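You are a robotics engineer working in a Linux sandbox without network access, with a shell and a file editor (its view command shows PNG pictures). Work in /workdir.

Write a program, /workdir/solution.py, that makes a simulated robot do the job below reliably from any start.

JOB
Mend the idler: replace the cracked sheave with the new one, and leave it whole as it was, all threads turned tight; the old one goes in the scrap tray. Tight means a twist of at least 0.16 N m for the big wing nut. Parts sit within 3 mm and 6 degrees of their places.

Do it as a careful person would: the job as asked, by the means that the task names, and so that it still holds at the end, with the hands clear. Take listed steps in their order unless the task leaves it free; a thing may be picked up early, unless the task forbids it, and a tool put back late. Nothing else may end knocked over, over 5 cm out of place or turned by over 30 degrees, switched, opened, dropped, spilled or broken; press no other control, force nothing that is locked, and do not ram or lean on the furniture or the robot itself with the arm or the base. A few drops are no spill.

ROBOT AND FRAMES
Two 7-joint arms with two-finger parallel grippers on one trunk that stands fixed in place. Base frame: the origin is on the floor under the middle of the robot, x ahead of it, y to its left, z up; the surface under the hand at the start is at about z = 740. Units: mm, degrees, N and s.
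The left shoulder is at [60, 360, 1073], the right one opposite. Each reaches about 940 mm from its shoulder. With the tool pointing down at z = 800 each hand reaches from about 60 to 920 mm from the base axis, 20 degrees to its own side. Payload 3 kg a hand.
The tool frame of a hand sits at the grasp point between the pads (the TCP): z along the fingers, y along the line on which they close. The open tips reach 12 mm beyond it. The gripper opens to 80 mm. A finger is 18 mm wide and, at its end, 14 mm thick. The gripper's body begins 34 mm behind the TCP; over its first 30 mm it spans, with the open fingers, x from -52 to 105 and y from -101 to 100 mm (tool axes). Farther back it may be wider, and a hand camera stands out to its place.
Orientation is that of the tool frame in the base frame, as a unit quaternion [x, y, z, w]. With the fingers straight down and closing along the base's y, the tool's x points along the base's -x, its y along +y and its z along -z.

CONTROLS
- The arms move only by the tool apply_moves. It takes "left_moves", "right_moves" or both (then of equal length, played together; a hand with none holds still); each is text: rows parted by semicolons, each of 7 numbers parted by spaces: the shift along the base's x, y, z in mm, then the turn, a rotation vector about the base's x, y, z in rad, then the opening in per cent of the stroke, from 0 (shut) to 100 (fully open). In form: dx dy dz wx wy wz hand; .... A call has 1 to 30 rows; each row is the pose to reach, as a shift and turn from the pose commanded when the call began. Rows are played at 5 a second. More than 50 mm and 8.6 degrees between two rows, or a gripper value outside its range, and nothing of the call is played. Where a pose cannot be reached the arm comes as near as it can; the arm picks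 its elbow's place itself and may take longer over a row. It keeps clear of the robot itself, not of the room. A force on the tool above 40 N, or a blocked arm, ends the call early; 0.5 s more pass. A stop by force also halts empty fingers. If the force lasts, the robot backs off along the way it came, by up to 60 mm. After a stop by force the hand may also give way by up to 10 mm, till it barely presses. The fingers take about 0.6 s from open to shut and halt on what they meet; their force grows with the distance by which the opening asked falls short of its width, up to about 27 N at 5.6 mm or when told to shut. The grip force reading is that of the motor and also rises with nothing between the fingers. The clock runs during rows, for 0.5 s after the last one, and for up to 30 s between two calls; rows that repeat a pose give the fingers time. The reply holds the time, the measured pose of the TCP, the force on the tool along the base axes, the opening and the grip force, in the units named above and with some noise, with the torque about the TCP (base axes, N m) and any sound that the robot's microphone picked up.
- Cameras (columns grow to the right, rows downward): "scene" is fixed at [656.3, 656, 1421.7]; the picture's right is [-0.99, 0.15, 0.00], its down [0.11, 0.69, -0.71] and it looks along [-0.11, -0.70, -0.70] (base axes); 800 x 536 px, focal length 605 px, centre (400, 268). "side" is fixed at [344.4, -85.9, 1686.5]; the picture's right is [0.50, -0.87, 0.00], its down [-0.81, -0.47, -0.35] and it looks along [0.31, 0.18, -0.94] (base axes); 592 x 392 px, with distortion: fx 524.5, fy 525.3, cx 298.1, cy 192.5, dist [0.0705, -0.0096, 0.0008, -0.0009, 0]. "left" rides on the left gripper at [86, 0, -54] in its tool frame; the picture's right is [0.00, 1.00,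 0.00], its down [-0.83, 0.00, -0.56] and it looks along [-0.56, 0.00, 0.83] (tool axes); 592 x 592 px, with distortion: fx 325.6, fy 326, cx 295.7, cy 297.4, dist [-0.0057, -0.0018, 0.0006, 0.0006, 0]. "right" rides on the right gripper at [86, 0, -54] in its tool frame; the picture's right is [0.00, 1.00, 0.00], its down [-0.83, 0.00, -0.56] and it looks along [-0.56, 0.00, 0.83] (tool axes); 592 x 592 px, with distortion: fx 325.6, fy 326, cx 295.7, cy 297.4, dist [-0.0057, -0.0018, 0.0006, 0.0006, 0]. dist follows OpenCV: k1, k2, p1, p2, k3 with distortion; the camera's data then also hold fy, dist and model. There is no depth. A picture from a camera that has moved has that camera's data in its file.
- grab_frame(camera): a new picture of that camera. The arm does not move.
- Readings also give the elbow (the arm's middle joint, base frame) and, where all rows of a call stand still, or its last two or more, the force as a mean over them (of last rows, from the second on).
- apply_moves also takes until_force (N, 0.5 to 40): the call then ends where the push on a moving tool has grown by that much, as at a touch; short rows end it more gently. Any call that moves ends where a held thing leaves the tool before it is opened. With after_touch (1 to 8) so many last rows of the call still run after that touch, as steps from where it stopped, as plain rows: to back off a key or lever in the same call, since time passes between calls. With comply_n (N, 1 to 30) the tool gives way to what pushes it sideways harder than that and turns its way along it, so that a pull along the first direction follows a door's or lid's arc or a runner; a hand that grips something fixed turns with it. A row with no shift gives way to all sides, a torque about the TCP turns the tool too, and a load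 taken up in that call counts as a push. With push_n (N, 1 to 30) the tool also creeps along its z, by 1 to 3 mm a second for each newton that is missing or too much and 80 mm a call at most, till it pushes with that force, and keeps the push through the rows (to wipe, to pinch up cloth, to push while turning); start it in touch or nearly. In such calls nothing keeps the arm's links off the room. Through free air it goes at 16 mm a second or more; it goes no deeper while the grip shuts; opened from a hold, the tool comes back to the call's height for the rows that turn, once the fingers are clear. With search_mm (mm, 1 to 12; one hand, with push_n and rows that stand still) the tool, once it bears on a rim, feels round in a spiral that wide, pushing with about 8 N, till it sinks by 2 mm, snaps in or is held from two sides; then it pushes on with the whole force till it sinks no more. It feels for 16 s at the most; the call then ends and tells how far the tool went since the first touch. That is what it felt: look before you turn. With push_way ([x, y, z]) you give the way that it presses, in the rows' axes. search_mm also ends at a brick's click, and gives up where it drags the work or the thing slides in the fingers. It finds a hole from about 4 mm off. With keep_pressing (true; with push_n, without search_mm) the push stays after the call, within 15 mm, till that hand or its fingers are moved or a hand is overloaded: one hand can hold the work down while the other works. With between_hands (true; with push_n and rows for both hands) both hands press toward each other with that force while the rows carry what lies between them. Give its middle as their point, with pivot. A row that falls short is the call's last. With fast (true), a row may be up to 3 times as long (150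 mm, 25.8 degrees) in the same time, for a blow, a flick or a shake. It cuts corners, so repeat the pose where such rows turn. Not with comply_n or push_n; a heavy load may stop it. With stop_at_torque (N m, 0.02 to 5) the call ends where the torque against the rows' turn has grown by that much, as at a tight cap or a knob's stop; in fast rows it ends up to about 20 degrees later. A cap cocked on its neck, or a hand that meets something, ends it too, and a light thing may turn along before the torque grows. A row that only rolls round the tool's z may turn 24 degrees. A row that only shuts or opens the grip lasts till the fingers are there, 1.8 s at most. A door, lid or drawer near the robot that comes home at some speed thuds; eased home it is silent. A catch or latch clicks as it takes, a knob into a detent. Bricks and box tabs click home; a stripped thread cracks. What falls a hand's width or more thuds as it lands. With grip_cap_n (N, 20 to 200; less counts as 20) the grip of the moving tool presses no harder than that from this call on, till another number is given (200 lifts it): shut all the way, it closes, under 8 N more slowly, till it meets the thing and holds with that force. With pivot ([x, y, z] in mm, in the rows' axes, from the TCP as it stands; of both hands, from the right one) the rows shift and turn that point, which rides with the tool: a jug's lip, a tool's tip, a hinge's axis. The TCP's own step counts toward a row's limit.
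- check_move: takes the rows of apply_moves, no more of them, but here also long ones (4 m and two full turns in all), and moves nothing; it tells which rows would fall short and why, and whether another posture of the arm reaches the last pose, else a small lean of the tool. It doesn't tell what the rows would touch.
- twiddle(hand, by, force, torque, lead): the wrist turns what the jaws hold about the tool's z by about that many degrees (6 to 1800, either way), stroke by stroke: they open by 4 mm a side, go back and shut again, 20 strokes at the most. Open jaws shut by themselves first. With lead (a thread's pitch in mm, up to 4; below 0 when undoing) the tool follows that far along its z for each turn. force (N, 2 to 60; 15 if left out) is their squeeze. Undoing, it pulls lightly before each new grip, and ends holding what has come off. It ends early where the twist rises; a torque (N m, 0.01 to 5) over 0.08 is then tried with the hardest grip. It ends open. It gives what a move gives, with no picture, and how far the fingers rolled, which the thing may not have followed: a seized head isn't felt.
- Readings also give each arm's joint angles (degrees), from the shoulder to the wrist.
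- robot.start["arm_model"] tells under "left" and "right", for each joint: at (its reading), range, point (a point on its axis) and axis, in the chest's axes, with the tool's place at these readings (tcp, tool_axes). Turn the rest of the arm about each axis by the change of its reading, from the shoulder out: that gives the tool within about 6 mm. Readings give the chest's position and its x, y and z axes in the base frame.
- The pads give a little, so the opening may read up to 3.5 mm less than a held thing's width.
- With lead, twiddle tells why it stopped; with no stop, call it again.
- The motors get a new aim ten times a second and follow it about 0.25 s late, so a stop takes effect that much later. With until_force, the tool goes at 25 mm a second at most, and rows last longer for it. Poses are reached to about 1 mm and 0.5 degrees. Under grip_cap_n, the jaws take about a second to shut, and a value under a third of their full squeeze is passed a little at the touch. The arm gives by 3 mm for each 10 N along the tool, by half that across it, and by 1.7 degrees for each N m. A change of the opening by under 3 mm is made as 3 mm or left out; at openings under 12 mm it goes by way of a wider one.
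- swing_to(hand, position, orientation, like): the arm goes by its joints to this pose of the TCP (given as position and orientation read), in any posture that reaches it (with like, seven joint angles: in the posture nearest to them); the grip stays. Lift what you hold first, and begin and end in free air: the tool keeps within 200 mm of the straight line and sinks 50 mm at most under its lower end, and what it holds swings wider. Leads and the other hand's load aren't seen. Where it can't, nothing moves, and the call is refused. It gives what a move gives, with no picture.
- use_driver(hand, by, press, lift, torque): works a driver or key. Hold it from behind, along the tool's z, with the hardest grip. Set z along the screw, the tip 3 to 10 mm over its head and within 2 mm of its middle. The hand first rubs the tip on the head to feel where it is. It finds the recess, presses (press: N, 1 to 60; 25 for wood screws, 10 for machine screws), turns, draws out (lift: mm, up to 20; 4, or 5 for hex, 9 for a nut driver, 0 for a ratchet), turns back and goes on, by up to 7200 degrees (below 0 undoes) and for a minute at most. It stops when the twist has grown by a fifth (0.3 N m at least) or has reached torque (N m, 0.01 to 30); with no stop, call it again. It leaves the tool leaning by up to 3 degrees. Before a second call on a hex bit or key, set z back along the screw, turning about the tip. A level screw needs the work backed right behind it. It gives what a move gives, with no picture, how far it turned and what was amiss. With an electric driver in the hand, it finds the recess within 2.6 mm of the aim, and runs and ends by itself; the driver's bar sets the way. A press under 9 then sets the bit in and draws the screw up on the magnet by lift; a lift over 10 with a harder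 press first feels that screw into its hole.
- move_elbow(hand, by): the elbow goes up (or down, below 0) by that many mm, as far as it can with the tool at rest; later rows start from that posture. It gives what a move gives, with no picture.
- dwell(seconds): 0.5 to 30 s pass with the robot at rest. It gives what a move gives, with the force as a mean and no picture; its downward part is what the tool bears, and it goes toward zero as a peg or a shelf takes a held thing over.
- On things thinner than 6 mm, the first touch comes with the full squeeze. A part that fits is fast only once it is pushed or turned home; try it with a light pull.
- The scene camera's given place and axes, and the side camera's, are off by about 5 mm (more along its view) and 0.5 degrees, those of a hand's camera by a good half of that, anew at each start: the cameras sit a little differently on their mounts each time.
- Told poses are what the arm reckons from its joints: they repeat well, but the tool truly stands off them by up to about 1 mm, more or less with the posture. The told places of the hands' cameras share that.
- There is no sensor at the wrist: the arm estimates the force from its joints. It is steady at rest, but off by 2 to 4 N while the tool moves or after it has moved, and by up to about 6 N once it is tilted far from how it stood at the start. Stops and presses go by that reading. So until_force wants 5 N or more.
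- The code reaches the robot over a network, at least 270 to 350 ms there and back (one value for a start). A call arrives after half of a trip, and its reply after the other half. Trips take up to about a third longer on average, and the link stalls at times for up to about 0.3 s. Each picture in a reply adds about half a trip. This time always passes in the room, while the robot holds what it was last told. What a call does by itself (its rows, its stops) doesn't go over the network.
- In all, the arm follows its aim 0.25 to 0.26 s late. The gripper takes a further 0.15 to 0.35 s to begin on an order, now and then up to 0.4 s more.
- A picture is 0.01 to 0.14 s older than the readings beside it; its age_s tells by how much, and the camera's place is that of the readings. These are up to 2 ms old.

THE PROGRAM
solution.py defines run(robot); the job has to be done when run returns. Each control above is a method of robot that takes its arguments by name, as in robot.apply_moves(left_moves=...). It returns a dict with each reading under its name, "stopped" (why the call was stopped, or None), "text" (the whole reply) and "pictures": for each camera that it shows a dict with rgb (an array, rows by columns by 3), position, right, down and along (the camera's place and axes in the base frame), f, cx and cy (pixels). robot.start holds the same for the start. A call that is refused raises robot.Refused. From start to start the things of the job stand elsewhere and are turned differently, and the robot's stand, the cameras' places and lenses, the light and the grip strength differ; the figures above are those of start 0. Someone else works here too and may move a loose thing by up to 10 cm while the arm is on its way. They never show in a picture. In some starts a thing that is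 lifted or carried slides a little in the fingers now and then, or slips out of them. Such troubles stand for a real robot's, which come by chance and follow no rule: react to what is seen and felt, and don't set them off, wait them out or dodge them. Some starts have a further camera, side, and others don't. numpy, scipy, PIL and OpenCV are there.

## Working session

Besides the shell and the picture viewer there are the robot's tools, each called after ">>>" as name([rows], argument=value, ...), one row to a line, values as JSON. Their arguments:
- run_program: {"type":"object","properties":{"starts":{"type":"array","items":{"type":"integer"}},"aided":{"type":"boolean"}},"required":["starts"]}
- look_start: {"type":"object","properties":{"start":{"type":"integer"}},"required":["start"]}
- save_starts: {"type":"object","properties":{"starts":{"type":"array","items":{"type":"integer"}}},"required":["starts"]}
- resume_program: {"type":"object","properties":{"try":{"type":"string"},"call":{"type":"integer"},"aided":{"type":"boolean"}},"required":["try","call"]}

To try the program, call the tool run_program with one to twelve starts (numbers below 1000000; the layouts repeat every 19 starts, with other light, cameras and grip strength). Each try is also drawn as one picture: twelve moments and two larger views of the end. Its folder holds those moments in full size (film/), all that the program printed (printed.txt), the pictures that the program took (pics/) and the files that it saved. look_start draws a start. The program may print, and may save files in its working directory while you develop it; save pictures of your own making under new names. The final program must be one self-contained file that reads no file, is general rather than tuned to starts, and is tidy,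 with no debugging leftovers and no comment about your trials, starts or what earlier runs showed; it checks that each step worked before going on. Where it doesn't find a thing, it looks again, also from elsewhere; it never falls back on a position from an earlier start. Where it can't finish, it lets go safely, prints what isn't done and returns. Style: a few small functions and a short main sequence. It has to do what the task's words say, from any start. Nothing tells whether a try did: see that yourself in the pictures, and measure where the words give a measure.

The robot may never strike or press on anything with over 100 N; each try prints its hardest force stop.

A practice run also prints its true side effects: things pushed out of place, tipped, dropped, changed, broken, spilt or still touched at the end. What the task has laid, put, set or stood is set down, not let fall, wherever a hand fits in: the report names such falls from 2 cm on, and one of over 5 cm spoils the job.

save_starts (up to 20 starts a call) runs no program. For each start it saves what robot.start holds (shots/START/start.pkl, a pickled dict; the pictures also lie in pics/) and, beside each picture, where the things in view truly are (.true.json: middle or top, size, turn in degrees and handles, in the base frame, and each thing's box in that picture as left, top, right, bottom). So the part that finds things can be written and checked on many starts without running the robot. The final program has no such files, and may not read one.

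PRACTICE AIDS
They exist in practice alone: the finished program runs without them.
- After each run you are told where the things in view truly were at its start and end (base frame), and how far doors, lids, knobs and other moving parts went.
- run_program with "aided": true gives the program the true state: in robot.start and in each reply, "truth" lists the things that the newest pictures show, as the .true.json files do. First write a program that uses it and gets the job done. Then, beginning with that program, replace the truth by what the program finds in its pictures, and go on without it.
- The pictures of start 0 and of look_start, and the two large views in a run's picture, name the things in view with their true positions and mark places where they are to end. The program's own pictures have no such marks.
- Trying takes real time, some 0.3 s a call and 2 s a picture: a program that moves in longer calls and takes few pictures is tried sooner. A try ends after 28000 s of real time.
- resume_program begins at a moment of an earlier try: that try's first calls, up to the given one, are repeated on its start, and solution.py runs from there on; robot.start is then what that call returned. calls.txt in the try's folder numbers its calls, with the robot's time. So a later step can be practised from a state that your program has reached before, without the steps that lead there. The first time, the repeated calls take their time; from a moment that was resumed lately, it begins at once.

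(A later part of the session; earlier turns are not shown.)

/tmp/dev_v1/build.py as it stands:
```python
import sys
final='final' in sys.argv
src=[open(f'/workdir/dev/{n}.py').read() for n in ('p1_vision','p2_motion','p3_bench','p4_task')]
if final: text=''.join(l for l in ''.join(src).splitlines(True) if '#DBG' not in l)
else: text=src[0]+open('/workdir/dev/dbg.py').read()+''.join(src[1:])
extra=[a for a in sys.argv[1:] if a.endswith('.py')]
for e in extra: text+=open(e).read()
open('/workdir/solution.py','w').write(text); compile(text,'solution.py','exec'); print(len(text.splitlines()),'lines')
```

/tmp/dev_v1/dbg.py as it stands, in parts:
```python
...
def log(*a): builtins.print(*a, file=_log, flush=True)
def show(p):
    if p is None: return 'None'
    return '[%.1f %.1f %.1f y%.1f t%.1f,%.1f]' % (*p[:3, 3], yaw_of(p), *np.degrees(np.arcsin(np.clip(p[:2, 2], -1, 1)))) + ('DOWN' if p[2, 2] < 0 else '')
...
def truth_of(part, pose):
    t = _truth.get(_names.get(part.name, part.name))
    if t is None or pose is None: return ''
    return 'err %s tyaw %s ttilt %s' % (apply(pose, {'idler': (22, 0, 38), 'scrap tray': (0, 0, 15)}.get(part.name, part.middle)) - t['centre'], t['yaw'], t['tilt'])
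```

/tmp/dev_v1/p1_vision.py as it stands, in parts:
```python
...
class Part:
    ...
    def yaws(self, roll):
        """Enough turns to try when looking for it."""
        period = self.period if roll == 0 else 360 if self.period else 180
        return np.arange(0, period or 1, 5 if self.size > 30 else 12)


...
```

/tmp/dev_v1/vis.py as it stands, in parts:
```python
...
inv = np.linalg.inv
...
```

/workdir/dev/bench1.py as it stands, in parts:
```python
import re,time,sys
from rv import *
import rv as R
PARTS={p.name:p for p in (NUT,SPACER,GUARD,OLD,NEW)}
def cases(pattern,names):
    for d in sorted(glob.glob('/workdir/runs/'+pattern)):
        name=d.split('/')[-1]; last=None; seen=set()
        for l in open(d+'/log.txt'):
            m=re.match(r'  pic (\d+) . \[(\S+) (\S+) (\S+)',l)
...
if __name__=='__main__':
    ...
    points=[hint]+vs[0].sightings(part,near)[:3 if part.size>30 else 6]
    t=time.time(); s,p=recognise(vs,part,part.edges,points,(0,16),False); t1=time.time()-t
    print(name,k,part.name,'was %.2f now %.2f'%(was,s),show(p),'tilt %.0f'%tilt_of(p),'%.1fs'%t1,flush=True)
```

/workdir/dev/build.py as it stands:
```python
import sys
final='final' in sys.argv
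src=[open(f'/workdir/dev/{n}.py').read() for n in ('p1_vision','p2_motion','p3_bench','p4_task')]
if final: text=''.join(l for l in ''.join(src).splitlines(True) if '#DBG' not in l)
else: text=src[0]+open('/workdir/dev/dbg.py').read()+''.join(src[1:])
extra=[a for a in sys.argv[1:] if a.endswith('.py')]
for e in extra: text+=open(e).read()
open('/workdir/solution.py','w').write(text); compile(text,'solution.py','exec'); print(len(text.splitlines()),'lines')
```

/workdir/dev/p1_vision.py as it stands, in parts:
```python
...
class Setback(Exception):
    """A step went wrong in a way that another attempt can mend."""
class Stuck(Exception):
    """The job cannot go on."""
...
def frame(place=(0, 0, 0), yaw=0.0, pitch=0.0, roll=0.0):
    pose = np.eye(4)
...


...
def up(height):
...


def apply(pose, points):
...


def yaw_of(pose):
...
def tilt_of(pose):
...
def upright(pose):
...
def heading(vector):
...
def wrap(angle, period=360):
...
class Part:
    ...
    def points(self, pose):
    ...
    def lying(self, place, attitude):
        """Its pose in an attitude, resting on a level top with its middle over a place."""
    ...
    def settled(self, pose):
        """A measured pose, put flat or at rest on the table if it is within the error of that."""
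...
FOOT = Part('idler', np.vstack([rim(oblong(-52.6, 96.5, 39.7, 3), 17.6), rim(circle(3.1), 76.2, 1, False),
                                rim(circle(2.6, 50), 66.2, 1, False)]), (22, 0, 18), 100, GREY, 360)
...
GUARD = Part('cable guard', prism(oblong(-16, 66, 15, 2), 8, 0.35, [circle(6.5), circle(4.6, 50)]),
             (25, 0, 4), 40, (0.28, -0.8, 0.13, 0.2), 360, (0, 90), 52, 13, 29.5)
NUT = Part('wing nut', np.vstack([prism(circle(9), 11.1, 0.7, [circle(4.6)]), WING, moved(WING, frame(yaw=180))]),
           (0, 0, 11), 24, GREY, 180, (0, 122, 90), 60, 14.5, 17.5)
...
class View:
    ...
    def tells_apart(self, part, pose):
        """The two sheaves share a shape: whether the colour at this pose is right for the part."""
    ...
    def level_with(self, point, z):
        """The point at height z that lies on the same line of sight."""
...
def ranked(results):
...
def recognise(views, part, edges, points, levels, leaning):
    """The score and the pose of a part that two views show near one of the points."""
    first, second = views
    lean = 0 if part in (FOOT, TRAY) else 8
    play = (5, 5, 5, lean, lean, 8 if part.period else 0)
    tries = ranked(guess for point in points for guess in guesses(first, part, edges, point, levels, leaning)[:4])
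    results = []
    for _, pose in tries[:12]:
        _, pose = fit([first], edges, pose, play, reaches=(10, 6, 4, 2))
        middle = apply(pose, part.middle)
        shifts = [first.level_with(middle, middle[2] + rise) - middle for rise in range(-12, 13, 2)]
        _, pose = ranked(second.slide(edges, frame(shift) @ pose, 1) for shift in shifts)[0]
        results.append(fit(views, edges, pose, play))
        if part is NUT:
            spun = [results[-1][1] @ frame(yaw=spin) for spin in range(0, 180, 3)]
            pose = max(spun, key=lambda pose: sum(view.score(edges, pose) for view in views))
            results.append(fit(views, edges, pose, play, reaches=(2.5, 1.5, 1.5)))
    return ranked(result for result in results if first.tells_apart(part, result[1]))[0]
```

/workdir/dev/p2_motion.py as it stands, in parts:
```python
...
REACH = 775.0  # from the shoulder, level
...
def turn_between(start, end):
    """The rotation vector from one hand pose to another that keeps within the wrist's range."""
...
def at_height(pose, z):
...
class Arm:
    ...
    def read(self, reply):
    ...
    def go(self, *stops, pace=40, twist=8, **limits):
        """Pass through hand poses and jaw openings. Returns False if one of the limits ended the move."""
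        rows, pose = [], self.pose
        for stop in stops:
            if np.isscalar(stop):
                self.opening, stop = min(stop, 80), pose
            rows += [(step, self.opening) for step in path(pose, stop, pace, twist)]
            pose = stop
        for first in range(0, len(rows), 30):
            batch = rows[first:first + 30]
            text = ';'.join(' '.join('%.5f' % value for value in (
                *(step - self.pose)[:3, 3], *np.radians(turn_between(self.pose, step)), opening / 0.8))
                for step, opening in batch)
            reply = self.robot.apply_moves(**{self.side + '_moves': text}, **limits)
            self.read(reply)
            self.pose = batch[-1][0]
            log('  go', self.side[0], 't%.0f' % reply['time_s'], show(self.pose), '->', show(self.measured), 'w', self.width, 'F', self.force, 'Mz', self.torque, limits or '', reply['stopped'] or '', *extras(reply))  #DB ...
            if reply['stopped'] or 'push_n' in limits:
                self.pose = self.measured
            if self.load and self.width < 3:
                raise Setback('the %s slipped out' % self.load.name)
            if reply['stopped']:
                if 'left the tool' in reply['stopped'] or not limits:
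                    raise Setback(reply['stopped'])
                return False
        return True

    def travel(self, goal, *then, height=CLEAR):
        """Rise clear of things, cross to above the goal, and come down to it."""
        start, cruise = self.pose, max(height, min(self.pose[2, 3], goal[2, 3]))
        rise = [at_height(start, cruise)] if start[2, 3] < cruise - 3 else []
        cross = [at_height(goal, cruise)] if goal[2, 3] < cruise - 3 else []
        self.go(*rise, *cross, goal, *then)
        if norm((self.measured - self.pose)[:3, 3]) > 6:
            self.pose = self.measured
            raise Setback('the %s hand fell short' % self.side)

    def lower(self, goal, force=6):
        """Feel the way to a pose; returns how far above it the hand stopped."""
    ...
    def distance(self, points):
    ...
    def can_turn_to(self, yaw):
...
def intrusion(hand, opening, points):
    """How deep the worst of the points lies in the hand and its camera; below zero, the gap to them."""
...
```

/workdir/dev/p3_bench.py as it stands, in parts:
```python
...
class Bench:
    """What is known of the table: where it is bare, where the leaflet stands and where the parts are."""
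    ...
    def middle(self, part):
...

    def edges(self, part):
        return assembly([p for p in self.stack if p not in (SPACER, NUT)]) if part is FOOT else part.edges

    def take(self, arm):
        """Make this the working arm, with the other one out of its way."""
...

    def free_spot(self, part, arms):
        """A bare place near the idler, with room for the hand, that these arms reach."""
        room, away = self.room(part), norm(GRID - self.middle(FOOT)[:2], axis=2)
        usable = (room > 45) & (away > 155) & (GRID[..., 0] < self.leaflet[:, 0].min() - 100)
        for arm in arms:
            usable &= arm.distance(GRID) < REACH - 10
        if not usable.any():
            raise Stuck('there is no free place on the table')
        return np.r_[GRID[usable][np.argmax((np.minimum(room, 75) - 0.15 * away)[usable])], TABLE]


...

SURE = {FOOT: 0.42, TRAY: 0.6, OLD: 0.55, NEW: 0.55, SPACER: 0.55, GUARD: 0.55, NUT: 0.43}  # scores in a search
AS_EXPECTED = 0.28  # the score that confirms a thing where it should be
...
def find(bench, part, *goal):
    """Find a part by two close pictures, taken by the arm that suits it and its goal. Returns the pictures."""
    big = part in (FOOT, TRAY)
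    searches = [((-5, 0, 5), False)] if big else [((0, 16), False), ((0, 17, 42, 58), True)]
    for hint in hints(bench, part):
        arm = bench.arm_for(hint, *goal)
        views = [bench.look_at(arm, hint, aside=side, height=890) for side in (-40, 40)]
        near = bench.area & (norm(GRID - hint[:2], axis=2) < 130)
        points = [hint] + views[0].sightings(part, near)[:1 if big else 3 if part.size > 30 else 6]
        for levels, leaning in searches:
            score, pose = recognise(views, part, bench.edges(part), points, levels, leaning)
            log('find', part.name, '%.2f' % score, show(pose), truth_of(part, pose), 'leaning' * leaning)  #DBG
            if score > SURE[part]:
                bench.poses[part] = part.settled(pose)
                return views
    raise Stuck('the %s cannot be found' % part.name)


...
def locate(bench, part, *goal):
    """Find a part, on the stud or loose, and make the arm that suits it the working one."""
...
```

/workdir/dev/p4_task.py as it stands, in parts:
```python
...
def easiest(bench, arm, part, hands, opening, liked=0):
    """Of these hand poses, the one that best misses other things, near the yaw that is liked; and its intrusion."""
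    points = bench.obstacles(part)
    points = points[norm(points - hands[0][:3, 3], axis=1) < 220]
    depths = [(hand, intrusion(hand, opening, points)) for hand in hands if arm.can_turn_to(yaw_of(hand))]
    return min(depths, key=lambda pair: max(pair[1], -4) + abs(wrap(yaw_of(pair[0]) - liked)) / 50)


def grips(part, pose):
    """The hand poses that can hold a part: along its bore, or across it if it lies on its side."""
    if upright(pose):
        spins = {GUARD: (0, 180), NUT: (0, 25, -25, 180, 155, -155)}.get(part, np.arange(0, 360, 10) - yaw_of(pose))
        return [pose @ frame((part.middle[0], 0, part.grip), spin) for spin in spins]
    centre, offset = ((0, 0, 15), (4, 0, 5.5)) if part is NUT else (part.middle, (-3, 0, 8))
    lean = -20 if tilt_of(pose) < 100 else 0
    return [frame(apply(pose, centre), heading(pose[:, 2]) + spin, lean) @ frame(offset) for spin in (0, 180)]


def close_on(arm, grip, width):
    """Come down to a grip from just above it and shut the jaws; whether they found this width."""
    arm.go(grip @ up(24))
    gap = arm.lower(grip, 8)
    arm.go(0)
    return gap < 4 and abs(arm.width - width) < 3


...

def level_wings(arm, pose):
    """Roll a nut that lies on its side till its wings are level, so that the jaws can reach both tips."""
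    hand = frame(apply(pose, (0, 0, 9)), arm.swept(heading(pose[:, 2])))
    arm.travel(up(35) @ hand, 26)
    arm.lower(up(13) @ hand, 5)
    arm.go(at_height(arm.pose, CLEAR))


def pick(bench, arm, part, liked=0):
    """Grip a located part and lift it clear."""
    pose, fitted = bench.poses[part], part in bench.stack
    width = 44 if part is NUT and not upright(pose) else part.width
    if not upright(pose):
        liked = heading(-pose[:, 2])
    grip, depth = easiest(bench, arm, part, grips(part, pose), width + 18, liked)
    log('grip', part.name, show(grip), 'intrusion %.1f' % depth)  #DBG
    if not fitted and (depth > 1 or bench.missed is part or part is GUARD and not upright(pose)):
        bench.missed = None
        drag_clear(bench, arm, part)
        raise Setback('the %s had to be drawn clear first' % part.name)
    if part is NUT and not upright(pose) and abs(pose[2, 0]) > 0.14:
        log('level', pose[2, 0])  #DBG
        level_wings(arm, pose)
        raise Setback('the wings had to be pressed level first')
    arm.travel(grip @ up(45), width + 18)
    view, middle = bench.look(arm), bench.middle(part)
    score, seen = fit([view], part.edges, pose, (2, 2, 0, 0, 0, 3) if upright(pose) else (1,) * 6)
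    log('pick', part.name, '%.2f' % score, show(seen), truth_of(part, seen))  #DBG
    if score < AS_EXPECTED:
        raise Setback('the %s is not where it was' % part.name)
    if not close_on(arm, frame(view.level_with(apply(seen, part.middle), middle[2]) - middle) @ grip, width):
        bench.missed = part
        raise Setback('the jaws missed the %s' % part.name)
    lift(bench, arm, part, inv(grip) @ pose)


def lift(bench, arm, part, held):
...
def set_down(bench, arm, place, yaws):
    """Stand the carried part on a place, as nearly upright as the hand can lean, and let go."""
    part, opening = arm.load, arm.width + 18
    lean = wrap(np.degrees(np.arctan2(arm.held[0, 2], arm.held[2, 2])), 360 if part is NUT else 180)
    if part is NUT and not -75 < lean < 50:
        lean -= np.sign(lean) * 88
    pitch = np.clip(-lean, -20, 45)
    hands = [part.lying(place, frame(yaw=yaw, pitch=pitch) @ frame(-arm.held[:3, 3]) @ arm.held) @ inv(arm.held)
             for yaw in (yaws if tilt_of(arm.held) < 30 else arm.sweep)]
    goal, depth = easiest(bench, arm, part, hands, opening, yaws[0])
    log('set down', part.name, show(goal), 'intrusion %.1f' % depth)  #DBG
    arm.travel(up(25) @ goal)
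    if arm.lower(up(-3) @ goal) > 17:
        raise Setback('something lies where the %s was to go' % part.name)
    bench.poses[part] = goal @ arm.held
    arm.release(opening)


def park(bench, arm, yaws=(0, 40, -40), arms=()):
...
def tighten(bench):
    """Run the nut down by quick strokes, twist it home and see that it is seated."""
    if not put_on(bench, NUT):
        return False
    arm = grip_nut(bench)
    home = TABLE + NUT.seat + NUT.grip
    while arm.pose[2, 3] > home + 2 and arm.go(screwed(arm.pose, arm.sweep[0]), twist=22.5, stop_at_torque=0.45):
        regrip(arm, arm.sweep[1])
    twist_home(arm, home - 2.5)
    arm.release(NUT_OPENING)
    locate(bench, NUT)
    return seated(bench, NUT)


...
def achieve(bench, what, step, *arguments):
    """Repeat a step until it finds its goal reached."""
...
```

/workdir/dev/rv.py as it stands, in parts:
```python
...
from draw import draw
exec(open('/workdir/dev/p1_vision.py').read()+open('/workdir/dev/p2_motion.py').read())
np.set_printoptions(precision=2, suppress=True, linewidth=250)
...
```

View /workdir/v/a.png

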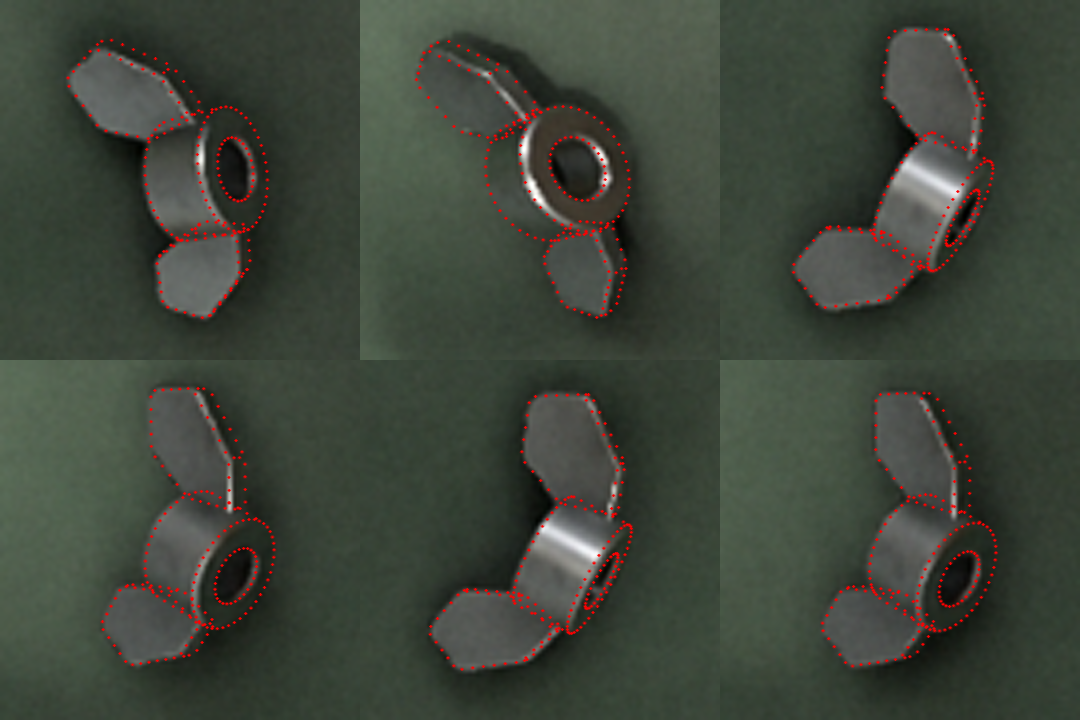

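```bash
cd /workdir; cat > dev/ed.py <<'EOF'
def sub(p,*pairs):
    p='/workdir/dev/'+p; s=open(p).read()
    for a,b in pairs:
        if isinstance(a,tuple): i=s.index(a[0]); a=s[i:s.index(a[1],i)]
        assert s.count(a)==1,(p,a,s.count(a))
        s=s.replace(a,b)
    open(p,'w').write(s)
EOF
export PYTHONPATH=$PYTHONPATH:/workdir/dev; python3 - <<'EOF'
from ed import sub
sub('p1_vision.py',
('"""The score and the pose of a part that two views show near one of the points."""','"""Scores and poses for a part that two views may show near one of the points, the best first."""'),
("    return ranked(result for result in results if first.tells_apart(part, result[1]))[0]","    return ranked(result for result in results if first.tells_apart(part, result[1]))"))
sub('p2_motion.py',
("""            if reply['stopped'] or 'push_n' in limits:
                self.pose = self.measured
""","""            short = norm((self.measured - self.pose)[:3, 3]) > 7 or norm(turn_between(self.pose, self.measured)) > 6
            if short or reply['stopped'] or 'push_n' in limits:
                self.pose = self.measured
"""),
("""                return False
        return True
""","""                return False
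            if short and 'push_n' not in limits:
                raise Setback('the %s hand fell short' % self.side)
        return True
"""),
("rise = [at_height(start, cruise)] if","rise = [frame((*start[:2, 3], cruise), yaw_of(start))] if"),
("""        if norm((self.measured - self.pose)[:3, 3]) > 6:
            self.pose = self.measured
            raise Setback('the %s hand fell short' % self.side)
""",""))
sub('p3_bench.py',
("NUT: 0.43}","NUT: 0.37}"),
("""    def edges(self, part):""",'''    def buried(self, point):
        """Whether a point lies in or under something on the stud, where no loose part can show."""
        local = apply(inv(self.poses[FOOT]), point)
        return any((part.edges[:, 0].min(0) + (4, 4, -9) < local).all()
                   and (local < part.edges[:, 0].max(0) + (-4, -4, part.seat)).all() for part in self.stack)

    def edges(self, part):'''),
(("            score, pose = recognise(views","    raise Stuck('the %s cannot"),"""            results = recognise(views, part, bench.edges(part), points, levels, leaning)
            log('find', part.name, '%.2f' % results[0][0], show(results[0][1]), truth_of(part, results[0][1]), 'leaning' * leaning)  #DBG
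            for score, pose in results:
                if score > SURE[part] and (big or not bench.buried(apply(pose, part.middle))):
                    bench.poses[part] = part.settled(pose)
                    return views
"""))
sub('p4_task.py',
(("\n\ndef level_wings","\n\ndef pick"),""),
(("    if part is NUT and not upright(pose) and abs(pose[2, 0])","    arm.travel(grip @ up(45)"),""))
sub('bench1.py',("(0,16),False);","(0,16),False)[0];"))
EOF
cat > dev/x4.py <<'EOF'

def run(robot):
    bench=Bench(robot)
    for arm in bench.arms:
        bench.take(arm)
        for x,y in ((520,0),(520,200),(640,-100),(700,150)):
            arm.travel(frame((x,y*arm.sign,862)))
            for pitch in (-25,45,55):
                out=''
                for yaw in range(-150,81,20):
                    yaw*=arm.sign
                    goal=frame((x,y*arm.sign,762),yaw,pitch); poses=[at_height(goal,862),goal]
                    text=';'.join(' '.join('%.5f'%v for v in (*(p-arm.pose)[:3,3],*np.radians(turn_between(arm.pose,p)),100)) for p in poses)
                    r=robot.check_move(**{arm.side+'_moves':text}); t=r['text']
                    if (x,y,pitch)==(520,0,55) and abs(yaw) in (10,70): log(r.keys(),t)
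                    out+=' %d:%s'%(yaw,'X' if 'short' in t and 'none' not in t.lower() and 'no row' not in t.lower() else '.')
                log(arm.side,x,y,pitch,out)
EOF
python3 dev/build.py dev/x4.py
```

```text
1116 lines
```

>>> run_program(starts=[1], aided=true)

```text
start 1: the program crashed; ended at 36 s after 75 calls; force stops 0; side effects: none; picture: runs/019_start1/film.png
truly, at the start (base frame, mm): idler foot middle [735.0, 60.0, 778.0], turned -25.0 degrees; sheave middle [741.0, -119.0, 759.0], turned -25.0 degrees; idler spacer middle [715.0, 69.0, 787.0], turned -25.0 degrees; yellow cable guard middle [738.0, 58.0, 796.0], turned -25.0 degrees; big wing nut middle [715.0, 69.0, 811.0], turned -25.0 degrees; cracked sheave middle [715.0, 69.0, 773.0], turned -25.0 degrees; scrap tray top [700.0, 305.0, 744.0], turned -90.0 degrees; scrap tray middle [700.0, 305.0, 755.0], turned -90.0 degrees; sheave board middle [777.0, -108.0, 748.0], turned -93.0 degrees; idler leaflet middle [926.0, 211.0, 885.0], turned -89.0 degrees
truly, at the end (base frame, mm): idler foot middle [735.0, 60.0, 778.0], turned -25.0 degrees; sheave middle [741.0, -119.0, 759.0], turned -25.0 degrees; idler spacer middle [715.0, 69.0, 787.0], turned -25.0 degrees; yellow cable guard middle [738.0, 58.0, 796.0], turned -25.0 degrees; big wing nut middle [715.0, 69.0, 811.0], turned -25.0 degrees; cracked sheave middle [715.0, 69.0, 773.0], turned -25.0 degrees; scrap tray top [700.0, 305.0, 744.0], turned -90.0 degrees; sheave board middle [777.0, -108.0, 748.0], turned -93.0 degrees; scrap tray middle [700.0, 305.0, 755.0], turned -90.0 degrees; idler leaflet middle [926.0, 211.0, 885.0], turned -89.0 degrees
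Traceback (most recent call last):
  File "solution.py", line 1106, in run
    arm.travel(frame((x,y*arm.sign,862)))
    ~~~~~~~~~~^^^^^^^^^^^^^^^^^^^^^^^^^^^
  File "solution.py", line 472, in travel
    self.go(*rise, *cross, goal, *then)
    ~~~~~~~^^^^^^^^^^^^^^^^^^^^^^^^^^^^
  File "solution.py", line 464, in go
    raise Setback('the %s hand fell short' % self.side)
<run_path>.Setback: the left hand fell short
```

```bash
cd /workdir; grep -v '^  go' runs/019_start1/log.txt | cut -c1-330
```

```text
left 520 0 -25  -150:. -130:. -110:. -90:. -70:. -50:. -30:. -10:. 10:. 30:. 50:. 70:X
left 520 0 45  -150:X -130:X -110:X -90:X -70:X -50:X -30:X -10:X 10:X 30:. 50:. 70:.
dict_keys(['stopped', 'text', 'left hand would fall short', 'truth', 'pictures']) left hand would fall short: row 1, 2 (row 1: the arm would meet the other arm; short by 0.0 mm and 74.0 degrees; another posture of the arm reaches the last pose)
dict_keys(['stopped', 'text', 'left hand would fall short', 'truth', 'pictures']) left hand would fall short: row 1, 2 (row 1: the arm would meet the other arm; short by 0.0 mm and 47.0 degrees; another posture of the arm reaches the last pose)
dict_keys(['stopped', 'text', 'left hand would fall short', 'truth', 'pictures']) left hand would fall short: row 1, 2 (row 1: the arm would meet the other arm; short by 0.0 mm and 45.0 degrees; another posture of the arm reaches the last pose)
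dict_keys(['stopped', 'text', 'every row is in reach', 'truth', 'pictures']) every row is in reach
left 520 0 55  -150:X -130:X -110:X -90:X -70:X -50:X -30:X -10:X 10:X 30:. 50:. 70:.
left 520 200 -25  -150:. -130:. -110:. -90:. -70:. -50:. -30:. -10:. 10:. 30:. 50:. 70:.
left 520 200 45  -150:. -130:. -110:. -90:. -70:. -50:. -30:. -10:. 10:. 30:. 50:. 70:.
left 520 200 55  -150:. -130:. -110:. -90:. -70:. -50:. -30:. -10:. 10:. 30:. 50:. 70:.
```

```bash
cd /workdir; sed -i 's/^    for arm in bench.arms:/    for arm in bench.arms: arm.withdraw()\n    for arm in bench.arms:/; s/if (x,y,pitch)==(520,0,55) and abs(yaw) in (10,70): log(r.keys(),t)/why=t.split("row ")[-1][3:22]/; s/out+=.*/out+="" if "every row" in t else " %d:%s"%(yaw,why)/' dev/x4.py; python3 dev/build.py dev/x4.py
```

```text
1117 lines
```

>>> run_program(starts=[1], aided=true)

```text
start 1: the program ran to its end; ended at 143 s after 299 calls; force stops 0; side effects: none; picture: runs/020_start1/film.png
truly, at the start (base frame, mm): idler foot middle [735.0, 60.0, 778.0], turned -25.0 degrees; sheave middle [741.0, -119.0, 759.0], turned -25.0 degrees; idler spacer middle [715.0, 69.0, 787.0], turned -25.0 degrees; yellow cable guard middle [738.0, 58.0, 796.0], turned -25.0 degrees; big wing nut middle [715.0, 69.0, 811.0], turned -25.0 degrees; cracked sheave middle [715.0, 69.0, 773.0], turned -25.0 degrees; scrap tray top [700.0, 305.0, 744.0], turned -90.0 degrees; scrap tray middle [700.0, 305.0, 755.0], turned -90.0 degrees; sheave board middle [777.0, -108.0, 748.0], turned -93.0 degrees; idler leaflet middle [926.0, 211.0, 885.0], turned -89.0 degrees
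truly, at the end (base frame, mm): idler foot middle [735.0, 60.0, 778.0], turned -25.0 degrees; sheave middle [741.0, -119.0, 759.0], turned -25.0 degrees; idler spacer middle [715.0, 69.0, 787.0], turned -25.0 degrees; yellow cable guard middle [738.0, 58.0, 796.0], turned -25.0 degrees; big wing nut middle [715.0, 69.0, 811.0], turned -25.0 degrees; cracked sheave middle [715.0, 69.0, 773.0], turned -25.0 degrees; scrap tray top [700.0, 305.0, 744.0], turned -90.0 degrees; sheave board middle [777.0, -108.0, 748.0], turned -93.0 degrees; scrap tray middle [700.0, 305.0, 755.0], turned -90.0 degrees; idler leaflet middle [926.0, 211.0, 885.0], turned -89.0 degrees
```

```bash
cd /workdir; grep -v '^  go' runs/020_start1/log.txt | cut -c1-250
```

```text
left 520 0 -25 
left 520 0 45 
left 520 0 55 
left 520 200 -25 
left 520 200 45 
left 520 200 55 
left 640 -100 -25 
left 640 -100 45  -110:the arm is stretche -90:the arm is stretche -70:the arm is stretche -50:the arm is stretche -30:the arm is stretche -10:the arm is stretche 10:the arm is stretche 30:the arm is stretche
left 640 -100 55  -130:the arm is stretche -110:the arm is stretche -90:the arm is stretche -70:the arm is stretche -50:the arm is stretche -30:the arm is stretche -10:the arm is stretche 10:the arm is stretche 30:the arm is stretche
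left 700 150 -25 
left 700 150 45  -50:the arm is stretche -30:the arm is stretche -10:the arm is stretche 10:the arm is stretche
left 700 150 55  -70:the arm is stretche -50:the arm is stretche -30:the arm is stretche -10:the arm is stretche 10:the arm is stretche 30:the arm is stretche
right 520 0 -25 
right 520 0 45 
right 520 0 55 
right 520 200 -25 
right 520 200 45 
right 520 200 55 
right 640 -100 -25 
right 640 -100 45  110:the arm is stretche 90:the arm is stretche 70:the arm is stretche 50:the arm is stretche 30:the arm is stretche 10:the arm is stretche -10:the arm is stretche -30:the arm is stretche
right 640 -100 55  130:the arm is stretche 110:the arm is stretche 90:the arm is stretche 70:the arm is stretche 50:the arm is stretche 30:the arm is stretche 10:the arm is stretche -10:the arm is stretche -30:the arm is stretche
right 700 150 -25 
right 700 150 45  50:the arm is stretche 30:the arm is stretche 10:the arm is stretche -10:the arm is stretche
right 700 150 55  70:the arm is stretche 50:the arm is stretche 30:the arm is stretche 10:the arm is stretche -10:the arm is stretche -30:the arm is stretche
```

```bash
cd /workdir; export PYTHONPATH=$PYTHONPATH:/workdir/dev; python3 - <<'EOF'
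from ed import sub
sub('p4_task.py',
(("    depths = [(hand, intrusion","\n\ndef grips"),'''
    def cost(hand):
        stretch = max(arm.distance(apply(hand, (0, 0, 200))) - REACH, 0)
        return max(intrusion(hand, opening, points), -4) + stretch / 5 + abs(wrap(yaw_of(hand) - liked)) / 50

    hand = min((hand for hand in hands if arm.can_turn_to(yaw_of(hand))), key=cost)
    return hand, intrusion(hand, opening, points)
'''),
(("    centre, offset = ((0, 0, 15)","\n\ndef close_on"),'''    spins, lean = heading(pose[:, 2]) + np.array([0, 180]), -20 if tilt_of(pose) < 105 else 0
    if part is NUT:  # by the tips of its wings, with the fingertips down on the table
        centre = (*apply(pose, (0, 0, 15))[:2], part.points(pose)[:, 2].min() + (8 if lean else 5))
        return [frame(centre, spin, lean) @ frame((3, 0, 5)) for spin in spins]
    return [frame(apply(pose, part.middle), spin, lean) @ frame((-3, 0, 8)) for spin in spins]
'''),
("""    if not close_on(arm, frame(view.level_with(apply(seen, part.middle), middle[2]) - middle) @ grip, width):
""","""    shift = frame(view.level_with(apply(seen, part.middle), middle[2]) - middle)
    if not close_on(arm, shift @ grip, width):
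"""),
("    lift(bench, arm, part, inv(grip) @ pose)\n","    lift(bench, arm, part, inv(arm.pose) @ shift @ pose)\n"),
("lean -= np.sign(lean) * 88","lean -= np.sign(lean) * 85"),
("arm.lower(up(-3) @ goal) > 17","arm.lower(up(-3 if upright(goal @ arm.held) else 0.5) @ goal) > 17"),
("if tilt_of(arm.held) < 30 else arm.sweep)","if tilt_of(arm.held) < 30 else range(-140, 141, 20))"),
("""    goal, depth = easiest(bench, arm, part, hands, opening, yaws[0])
""","""    goal, depth = easiest(bench, arm, part, hands, opening, yaws[0])
"""))
EOF
grep -n "def set_down" -A22 dev/p4_task.py
```

```text
93:def set_down(bench, arm, place, yaws):
94-    """Stand the carried part on a place, as nearly upright as the hand can lean, and let go."""
95-    part, opening = arm.load, arm.width + 18
96-    lean = wrap(np.degrees(np.arctan2(arm.held[0, 2], arm.held[2, 2])), 360 if part is NUT else 180)
97-    if part is NUT and not -75 < lean < 50:
98-        lean -= np.sign(lean) * 85
99-    pitch = np.clip(-lean, -20, 45)
100-    hands = [part.lying(place, frame(yaw=yaw, pitch=pitch) @ frame(-arm.held[:3, 3]) @ arm.held) @ inv(arm.held)
101-             for yaw in (yaws if tilt_of(arm.held) < 30 else range(-140, 141, 20))]
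102-    goal, depth = easiest(bench, arm, part, hands, opening, yaws[0])
103-    log('set down', part.name, show(goal), 'intrusion %.1f' % depth)  #DBG
104-    arm.travel(up(25) @ goal)
105-    if arm.lower(up(-3 if upright(goal @ arm.held) else 0.5) @ goal) > 17:
106-        raise Setback('something lies where the %s was to go' % part.name)
107-    bench.poses[part] = goal @ arm.held
108-    arm.release(opening)
109-
110-
111-def park(bench, arm, yaws=(0, 40, -40), arms=()):
112-    set_down(bench, arm, bench.free_spot(arm.load, arms or [arm]), yaws)
113-
114-
115-def insert(bench, arm):
```

```bash
cd /workdir; export PYTHONPATH=$PYTHONPATH:/workdir/dev; python3 - <<'EOF'
from ed import sub
sub('p4_task.py',
("""             for yaw in (yaws if tilt_of(arm.held) < 30 else range(-140, 141, 20))]""","""             for yaw in yaws]"""),
("""    set_down(bench, arm, bench.free_spot(arm.load, arms or [arm]), yaws)
""","""    if not upright(arm.held):  # turned so that the next grip can come from either side
        yaws = [yaw for yaw in range(-150, 151, 20) if arm.can_turn_to(wrap(yaw + 180))]
    set_down(bench, arm, bench.free_spot(arm.load, arms or [arm], 75 if upright(arm.held) else 115), yaws)
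"""))
sub('p3_bench.py',
("def free_spot(self, part, arms):","def free_spot(self, part, arms, wanted):"),
("np.minimum(room, 75)","np.minimum(room, wanted)"))
EOF
cat > dev/x5.py <<'EOF'

# practice only: tumble a part again and again, and stand it up
def tumble(bench, arm):
    part = arm.load; spot = bench.free_spot(part, [arm], 115); yaw = arm.sign * _rng.choice([_rng.uniform(30, 80), _rng.uniform(-150, -110)])
    if part is NUT: hand = frame(spot + [0, 0, 72], yaw, _rng.uniform(0, 35), _rng.choice([-1, 1]) * _rng.uniform(35, 42))
    elif part is GUARD: hand = frame(spot + [0, 0, 72], yaw, 0, _rng.choice([-1, 1]) * 42)
    else: hand = frame(spot + [0, 0, 62], arm.sign * _rng.uniform(50, 80), _rng.uniform(60, 70))
    arm.travel(at_height(hand, 870)); arm.go(hand); arm.load = None
    log('TUMBLE', part.name, show(hand), show(arm.measured))
    arm.go(70, hand, at_height(hand, 880)); bench.poses[part] = part.lying(spot, frame())
def cycle(bench, part):
    locate(bench, part, *([bench.stud] if part in bench.stack else [])); arm = bench.busy
    ok = upright(bench.poses[part]); log('STATE', part.name, 'tilt %.0f' % tilt_of(bench.poses[part]), truth_of(part, bench.poses[part]))
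    pick(bench, arm, part)
    if ok: tumble(bench, arm); return True
    park(bench, arm); return False
def run(robot):
    global _rng
    _rng = np.random.default_rng(int(robot.start['pictures']['left']['rgb'].sum()))
    bench = Bench(robot); achieve(bench, 'bearings', get_bearings)
    for arm in bench.arms: achieve(bench, 'cal', calibrate, arm)
    achieve(bench, 'unscrew', unscrew)
    for part, n in PLAN:
        for k in range(n): achieve(bench, 'cycle', cycle, part)
PLAN = [(NUT, 8)]
EOF
python3 dev/build.py dev/x5.py
```

```text
1134 lines
```

>>> run_program(starts=[1,2,3,4], aided=true)

```text
start 1: the program ran to its end; ended at 1149 s after 498 calls; force stops 1, the hardest at 40 N; side effects: none; picture: runs/021_start1/film.png
truly, at the start (base frame, mm): idler foot middle [735.0, 60.0, 778.0], turned -25.0 degrees; sheave middle [741.0, -119.0, 759.0], turned -25.0 degrees; idler spacer middle [715.0, 69.0, 787.0], turned -25.0 degrees; yellow cable guard middle [738.0, 58.0, 796.0], turned -25.0 degrees; big wing nut middle [715.0, 69.0, 811.0], turned -25.0 degrees; cracked sheave middle [715.0, 69.0, 773.0], turned -25.0 degrees; scrap tray top [700.0, 305.0, 744.0], turned -90.0 degrees; scrap tray middle [700.0, 305.0, 755.0], turned -90.0 degrees; sheave board middle [777.0, -108.0, 748.0], turned -93.0 degrees; idler leaflet middle [926.0, 211.0, 885.0], turned -89.0 degrees
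truly, at the end (base frame, mm): idler foot middle [735.0, 60.0, 778.0], turned -25.0 degrees; brass thrust ring middle [715.0, 69.0, 761.0], turned -25.0 degrees; sheave middle [741.0, -119.0, 759.0], turned -25.0 degrees; idler spacer middle [715.0, 69.0, 787.0], turned -25.0 degrees; yellow cable guard middle [737.0, 58.0, 796.0], turned -25.0 degrees; big wing nut middle [581.0, -150.0, 751.0], turned 137.0 degrees; cracked sheave middle [715.0, 69.0, 773.0], turned -25.0 degrees; scrap tray top [700.0, 305.0, 744.0], turned -90.0 degrees; sheave board middle [777.0, -108.0, 748.0], turned -93.0 degrees; scrap tray middle [700.0, 305.0, 755.0], turned -90.0 degrees
cycle: the wing nut is not where it was; trying again
cycle: the right hand fell short; trying again

start 2: the program ran to its end; ended at 2818 s after 1169 calls; force stops 2, the hardest at 40 N; side effects: none; picture: runs/021_start2/film.png
truly, at the start (base frame, mm): idler foot middle [734.0, 134.0, 778.0], turned -47.0 degrees; sheave middle [721.0, -18.0, 757.0], turned 124.0 degrees; idler spacer middle [719.0, 150.0, 787.0], turned -47.0 degrees; yellow cable guard middle [736.0, 132.0, 796.0], turned -47.0 degrees; big wing nut middle [719.0, 150.0, 811.0], turned -47.0 degrees; cracked sheave middle [719.0, 150.0, 773.0], turned -47.0 degrees; scrap tray top [700.0, 355.0, 744.0], turned -90.0 degrees; sheave board middle [766.0, -75.0, 748.0], turned -89.0 degrees; idler leaflet middle [915.0, 119.0, 885.0], turned -90.0 degrees; scrap tray middle [700.0, 355.0, 755.0], turned -90.0 degrees
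truly, at the end (base frame, mm): idler foot middle [734.0, 134.0, 778.0], turned -47.0 degrees; sheave middle [721.0, -14.0, 756.0], turned 125.0 degrees; idler spacer middle [719.0, 150.0, 787.0], turned -47.0 degrees; yellow cable guard middle [736.0, 132.0, 796.0], turned -47.0 degrees; big wing nut middle [626.0, -54.0, 749.0], turned 47.0 degrees; cracked sheave middle [719.0, 150.0, 773.0], turned -47.0 degrees; scrap tray top [700.0, 355.0, 744.0], turned -90.0 degrees; sheave board middle [766.0, -75.0, 748.0], turned -89.0 degrees; idler leaflet middle [928.0, 119.0, 885.0], turned -91.0 degrees; scrap tray middle [700.0, 355.0, 755.0], turned -90.0 degrees
truly, parts that move: brown box right back ear turns from 90 (shut) to 0 (open) degrees: 0 at the start, 0 to 0 on the way, 0 at the end; brown box right lid wing turns from 90 (shut) to 0 (open) degrees: 0 at the start, 0 to 0 on the way, 0 at the end; brown box right side turns from 90 (shut) to 0 (open) degrees: 0 at the start, 0 to 0 on the way, 0 at the end; brown box right front ear turns from 90 (shut) to 0 (open) degrees: -0 at the start, -0 to -0 on the way, -0 at the end
cycle: stopped in row 23 (left hand): the held thing left the tool; the commanded pose is now the measured one; trying again
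the wing nut slipped out
cycle: the left hand fell short; trying again
cycle: the wing nut is not where it was; trying again
cycle: the wing nut had to be drawn clear first; trying again
cycle: the wing nut had to be drawn clear first; trying again
cycle: the wing nut had to be drawn clear first; trying again
cycle: the wing nut had to be drawn clear first; trying again
cycle: stopped in row 5 (right hand): the held thing left the tool; the commanded pose is now the measured one; trying again
the wing nut slipped out
cycle: the left hand fell short; trying again
cycle: the wing nut slipped out; trying again
cycle: the left hand fell short; trying again
cycle: the wing nut is not where it was; trying again
cycle: stopped in row 6 (left hand): the held thing left the tool; the commanded pose is now the measured one; trying again
the wing nut slipped out
cycle: the wing nut is not where it was; trying again
cycle: the wing nut slipped out; trying again
cycle: the left hand fell short; trying again
cycle: the wing nut had to be drawn clear first; trying again
cycle: stopped in row 5 (left hand): the force on the tool passed its limit at 40 N (the readings are from after the stop); the commanded pose is now the measured one; trying again
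cycle: the wing nut slipped out; trying again
cycle: the wing nut slipped out; trying again
cycle: the wing nut is not where it was; trying again
cycle: the wing nut slipped out; trying again
cycle: the wing nut slipped out; trying again
cycle: stopped in row 6 (right hand): the held thing left the tool; the commanded pose is now the measured one; trying again
the wing nut slipped out
cycle: the wing nut slipped out; trying again
cycle: the wing nut slipped out; trying again
cycle: stopped in row 16 (left hand): the held thing left the tool; the commanded pose is now the measured one; trying again
the wing nut slipped out
cycle: the wing nut had to be drawn clear first; trying again
cycle: the wing nut slipped out; trying again
cycle: the right hand fell short; trying again

start 3: the program ran to its end; ended at 1044 s after 459 calls; force stops 2, the hardest at 40 N; side effects: none; picture: runs/021_start3/film.png
truly, at the start (base frame, mm): idler foot middle [718.0, -26.0, 778.0], turned -79.0 degrees; sheave middle [662.0, -172.0, 757.0], turned 131.0 degrees; idler spacer middle [714.0, -5.0, 787.0], turned -79.0 degrees; yellow cable guard middle [718.0, -29.0, 796.0], turned -79.0 degrees; big wing nut middle [714.0, -5.0, 811.0], turned -79.0 degrees; cracked sheave middle [714.0, -5.0, 773.0], turned -79.0 degrees; scrap tray top [700.0, 205.0, 744.0], turned -90.0 degrees; scrap tray middle [700.0, 205.0, 755.0], turned -90.0 degrees; sheave board middle [700.0, -215.0, 748.0], turned -62.0 degrees
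truly, at the end (base frame, mm): idler foot middle [718.0, -26.0, 778.0], turned -79.0 degrees; sheave middle [662.0, -172.0, 757.0], turned 131.0 degrees; idler spacer middle [714.0, -4.0, 787.0], turned -79.0 degrees; yellow cable guard middle [719.0, -29.0, 796.0], turned -79.0 degrees; big wing nut middle [575.0, -107.0, 751.0], turned -99.0 degrees; cracked sheave middle [714.0, -5.0, 773.0], turned -79.0 degrees; scrap tray top [700.0, 205.0, 744.0], turned -90.0 degrees; sheave board middle [700.0, -215.0, 748.0], turned -62.0 degrees; scrap tray middle [700.0, 205.0, 755.0], turned -90.0 degrees; idler leaflet middle [914.0, 13.0, 885.0], turned -91.0 degrees
cycle: the left hand fell short; trying again
cycle: the right hand fell short; trying again
the right hand fell short
the right hand fell short
the right hand fell short
cycle: the right hand fell short; trying again
the right hand fell short
the right hand fell short
the right hand fell short
cycle: the right hand fell short; trying again
cycle: the left hand fell short; trying again

start 4: the program ran to its end; ended at 1422 s after 646 calls; force stops 1, the hardest at 40 N; side effects: pressed on closet door with the arm or base; picture: runs/021_start4/film.png
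truly, at the start (base frame, mm): idler foot middle [662.0, -127.0, 778.0], turned -100.0 degrees; sheave middle [734.0, -337.0, 758.0], turned 137.0 degrees; idler spacer middle [666.0, -105.0, 787.0], turned -100.0 degrees; yellow cable guard middle [662.0, -130.0, 796.0], turned -100.0 degrees; big wing nut middle [666.0, -105.0, 811.0], turned -100.0 degrees; cracked sheave middle [666.0, -105.0, 773.0], turned -100.0 degrees; scrap tray top [700.0, 155.0, 744.0], turned -90.0 degrees; scrap tray middle [700.0, 155.0, 755.0], turned -90.0 degrees; sheave board middle [679.0, -298.0, 748.0], turned -70.0 degrees
truly, at the end (base frame, mm): idler foot middle [662.0, -127.0, 778.0], turned -100.0 degrees; sheave middle [734.0, -337.0, 758.0], turned 137.0 degrees; idler spacer middle [666.0, -105.0, 787.0], turned -99.0 degrees; yellow cable guard middle [662.0, -129.0, 796.0], turned -100.0 degrees; big wing nut middle [565.0, 83.0, 749.0], turned 173.0 degrees; cracked sheave middle [666.0, -105.0, 773.0], turned -100.0 degrees; scrap tray top [700.0, 155.0, 744.0], turned -90.0 degrees; scrap tray middle [700.0, 155.0, 755.0], turned -90.0 degrees; sheave board middle [679.0, -298.0, 748.0], turned -70.0 degrees; idler leaflet middle [918.0, -125.0, 885.0], turned -90.0 degrees; duster middle [774.0, 529.0, 760.0], its own corners [[704.0, 443.0, 741.0], [802.0, 486.0, 741.0], [869.0, 648.0, 758.0], [751.0, 462.0, 798.0]], 27% lying open
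cycle: the wing nut is not where it was; trying again
cycle: stopped in row 2 (left hand): the arm was blocked; the commanded pose is now the measured one; trying again
cycle: stopped in row 10 (left hand): the arm was blocked; the commanded pose is now the measured one; trying again
cycle: stopped in row 3 (left hand): the arm was blocked; the commanded pose is now the measured one; trying again
cycle: stopped in row 2 (left hand): the arm was blocked; the commanded pose is now the measured one; trying again
cycle: stopped in row 2 (left hand): the force on the tool passed its limit at 40 N (the readings are from after the stop); the commanded pose is now the measured one; trying again
cycle: stopped in row 2 (left hand): the arm was blocked (forearm on something outside); the commanded pose is now the measured one; trying again
cycle: stopped in row 3 (left hand): the arm was blocked (forearm on something outside); the commanded pose is now the measured one; trying again
cycle: stopped in row 3 (left hand): the arm was blocked; the commanded pose is now the measured one; trying again
cycle: stopped in row 3 (left hand): the arm was blocked; the commanded pose is now the measured one; trying again
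cycle: stopped in row 3 (left hand): the arm was blocked; the commanded pose is now the measured one; trying again
cycle: stopped in row 2 (left hand): the arm was blocked; the commanded pose is now the measured one; trying again
cycle: the wing nut is not where it was; trying again
cycle: the right hand fell short; trying again
the right hand fell short
the right hand fell short
the right hand fell short
cycle: stopped in row 12 (left hand): the arm was blocked (forearm on something outside); the commanded pose is now the measured one; trying again
cycle: stopped in row 3 (left hand): the arm was blocked; the commanded pose is now the measured one; trying again
cycle: stopped in row 2 (left hand): the arm was blocked; the commanded pose is now the measured one; trying again
cycle: the wing nut is not where it was; trying again
cycle: the wing nut slipped out; trying again
cycle: the wing nut had to be drawn clear first; trying again
cycle: the wing nut had to be drawn clear first; trying again
cycle: stopped in row 6 (left hand): the held thing left the tool; the commanded pose is now the measured one; trying again
the wing nut slipped out
cycle: the wing nut slipped out; trying again
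```

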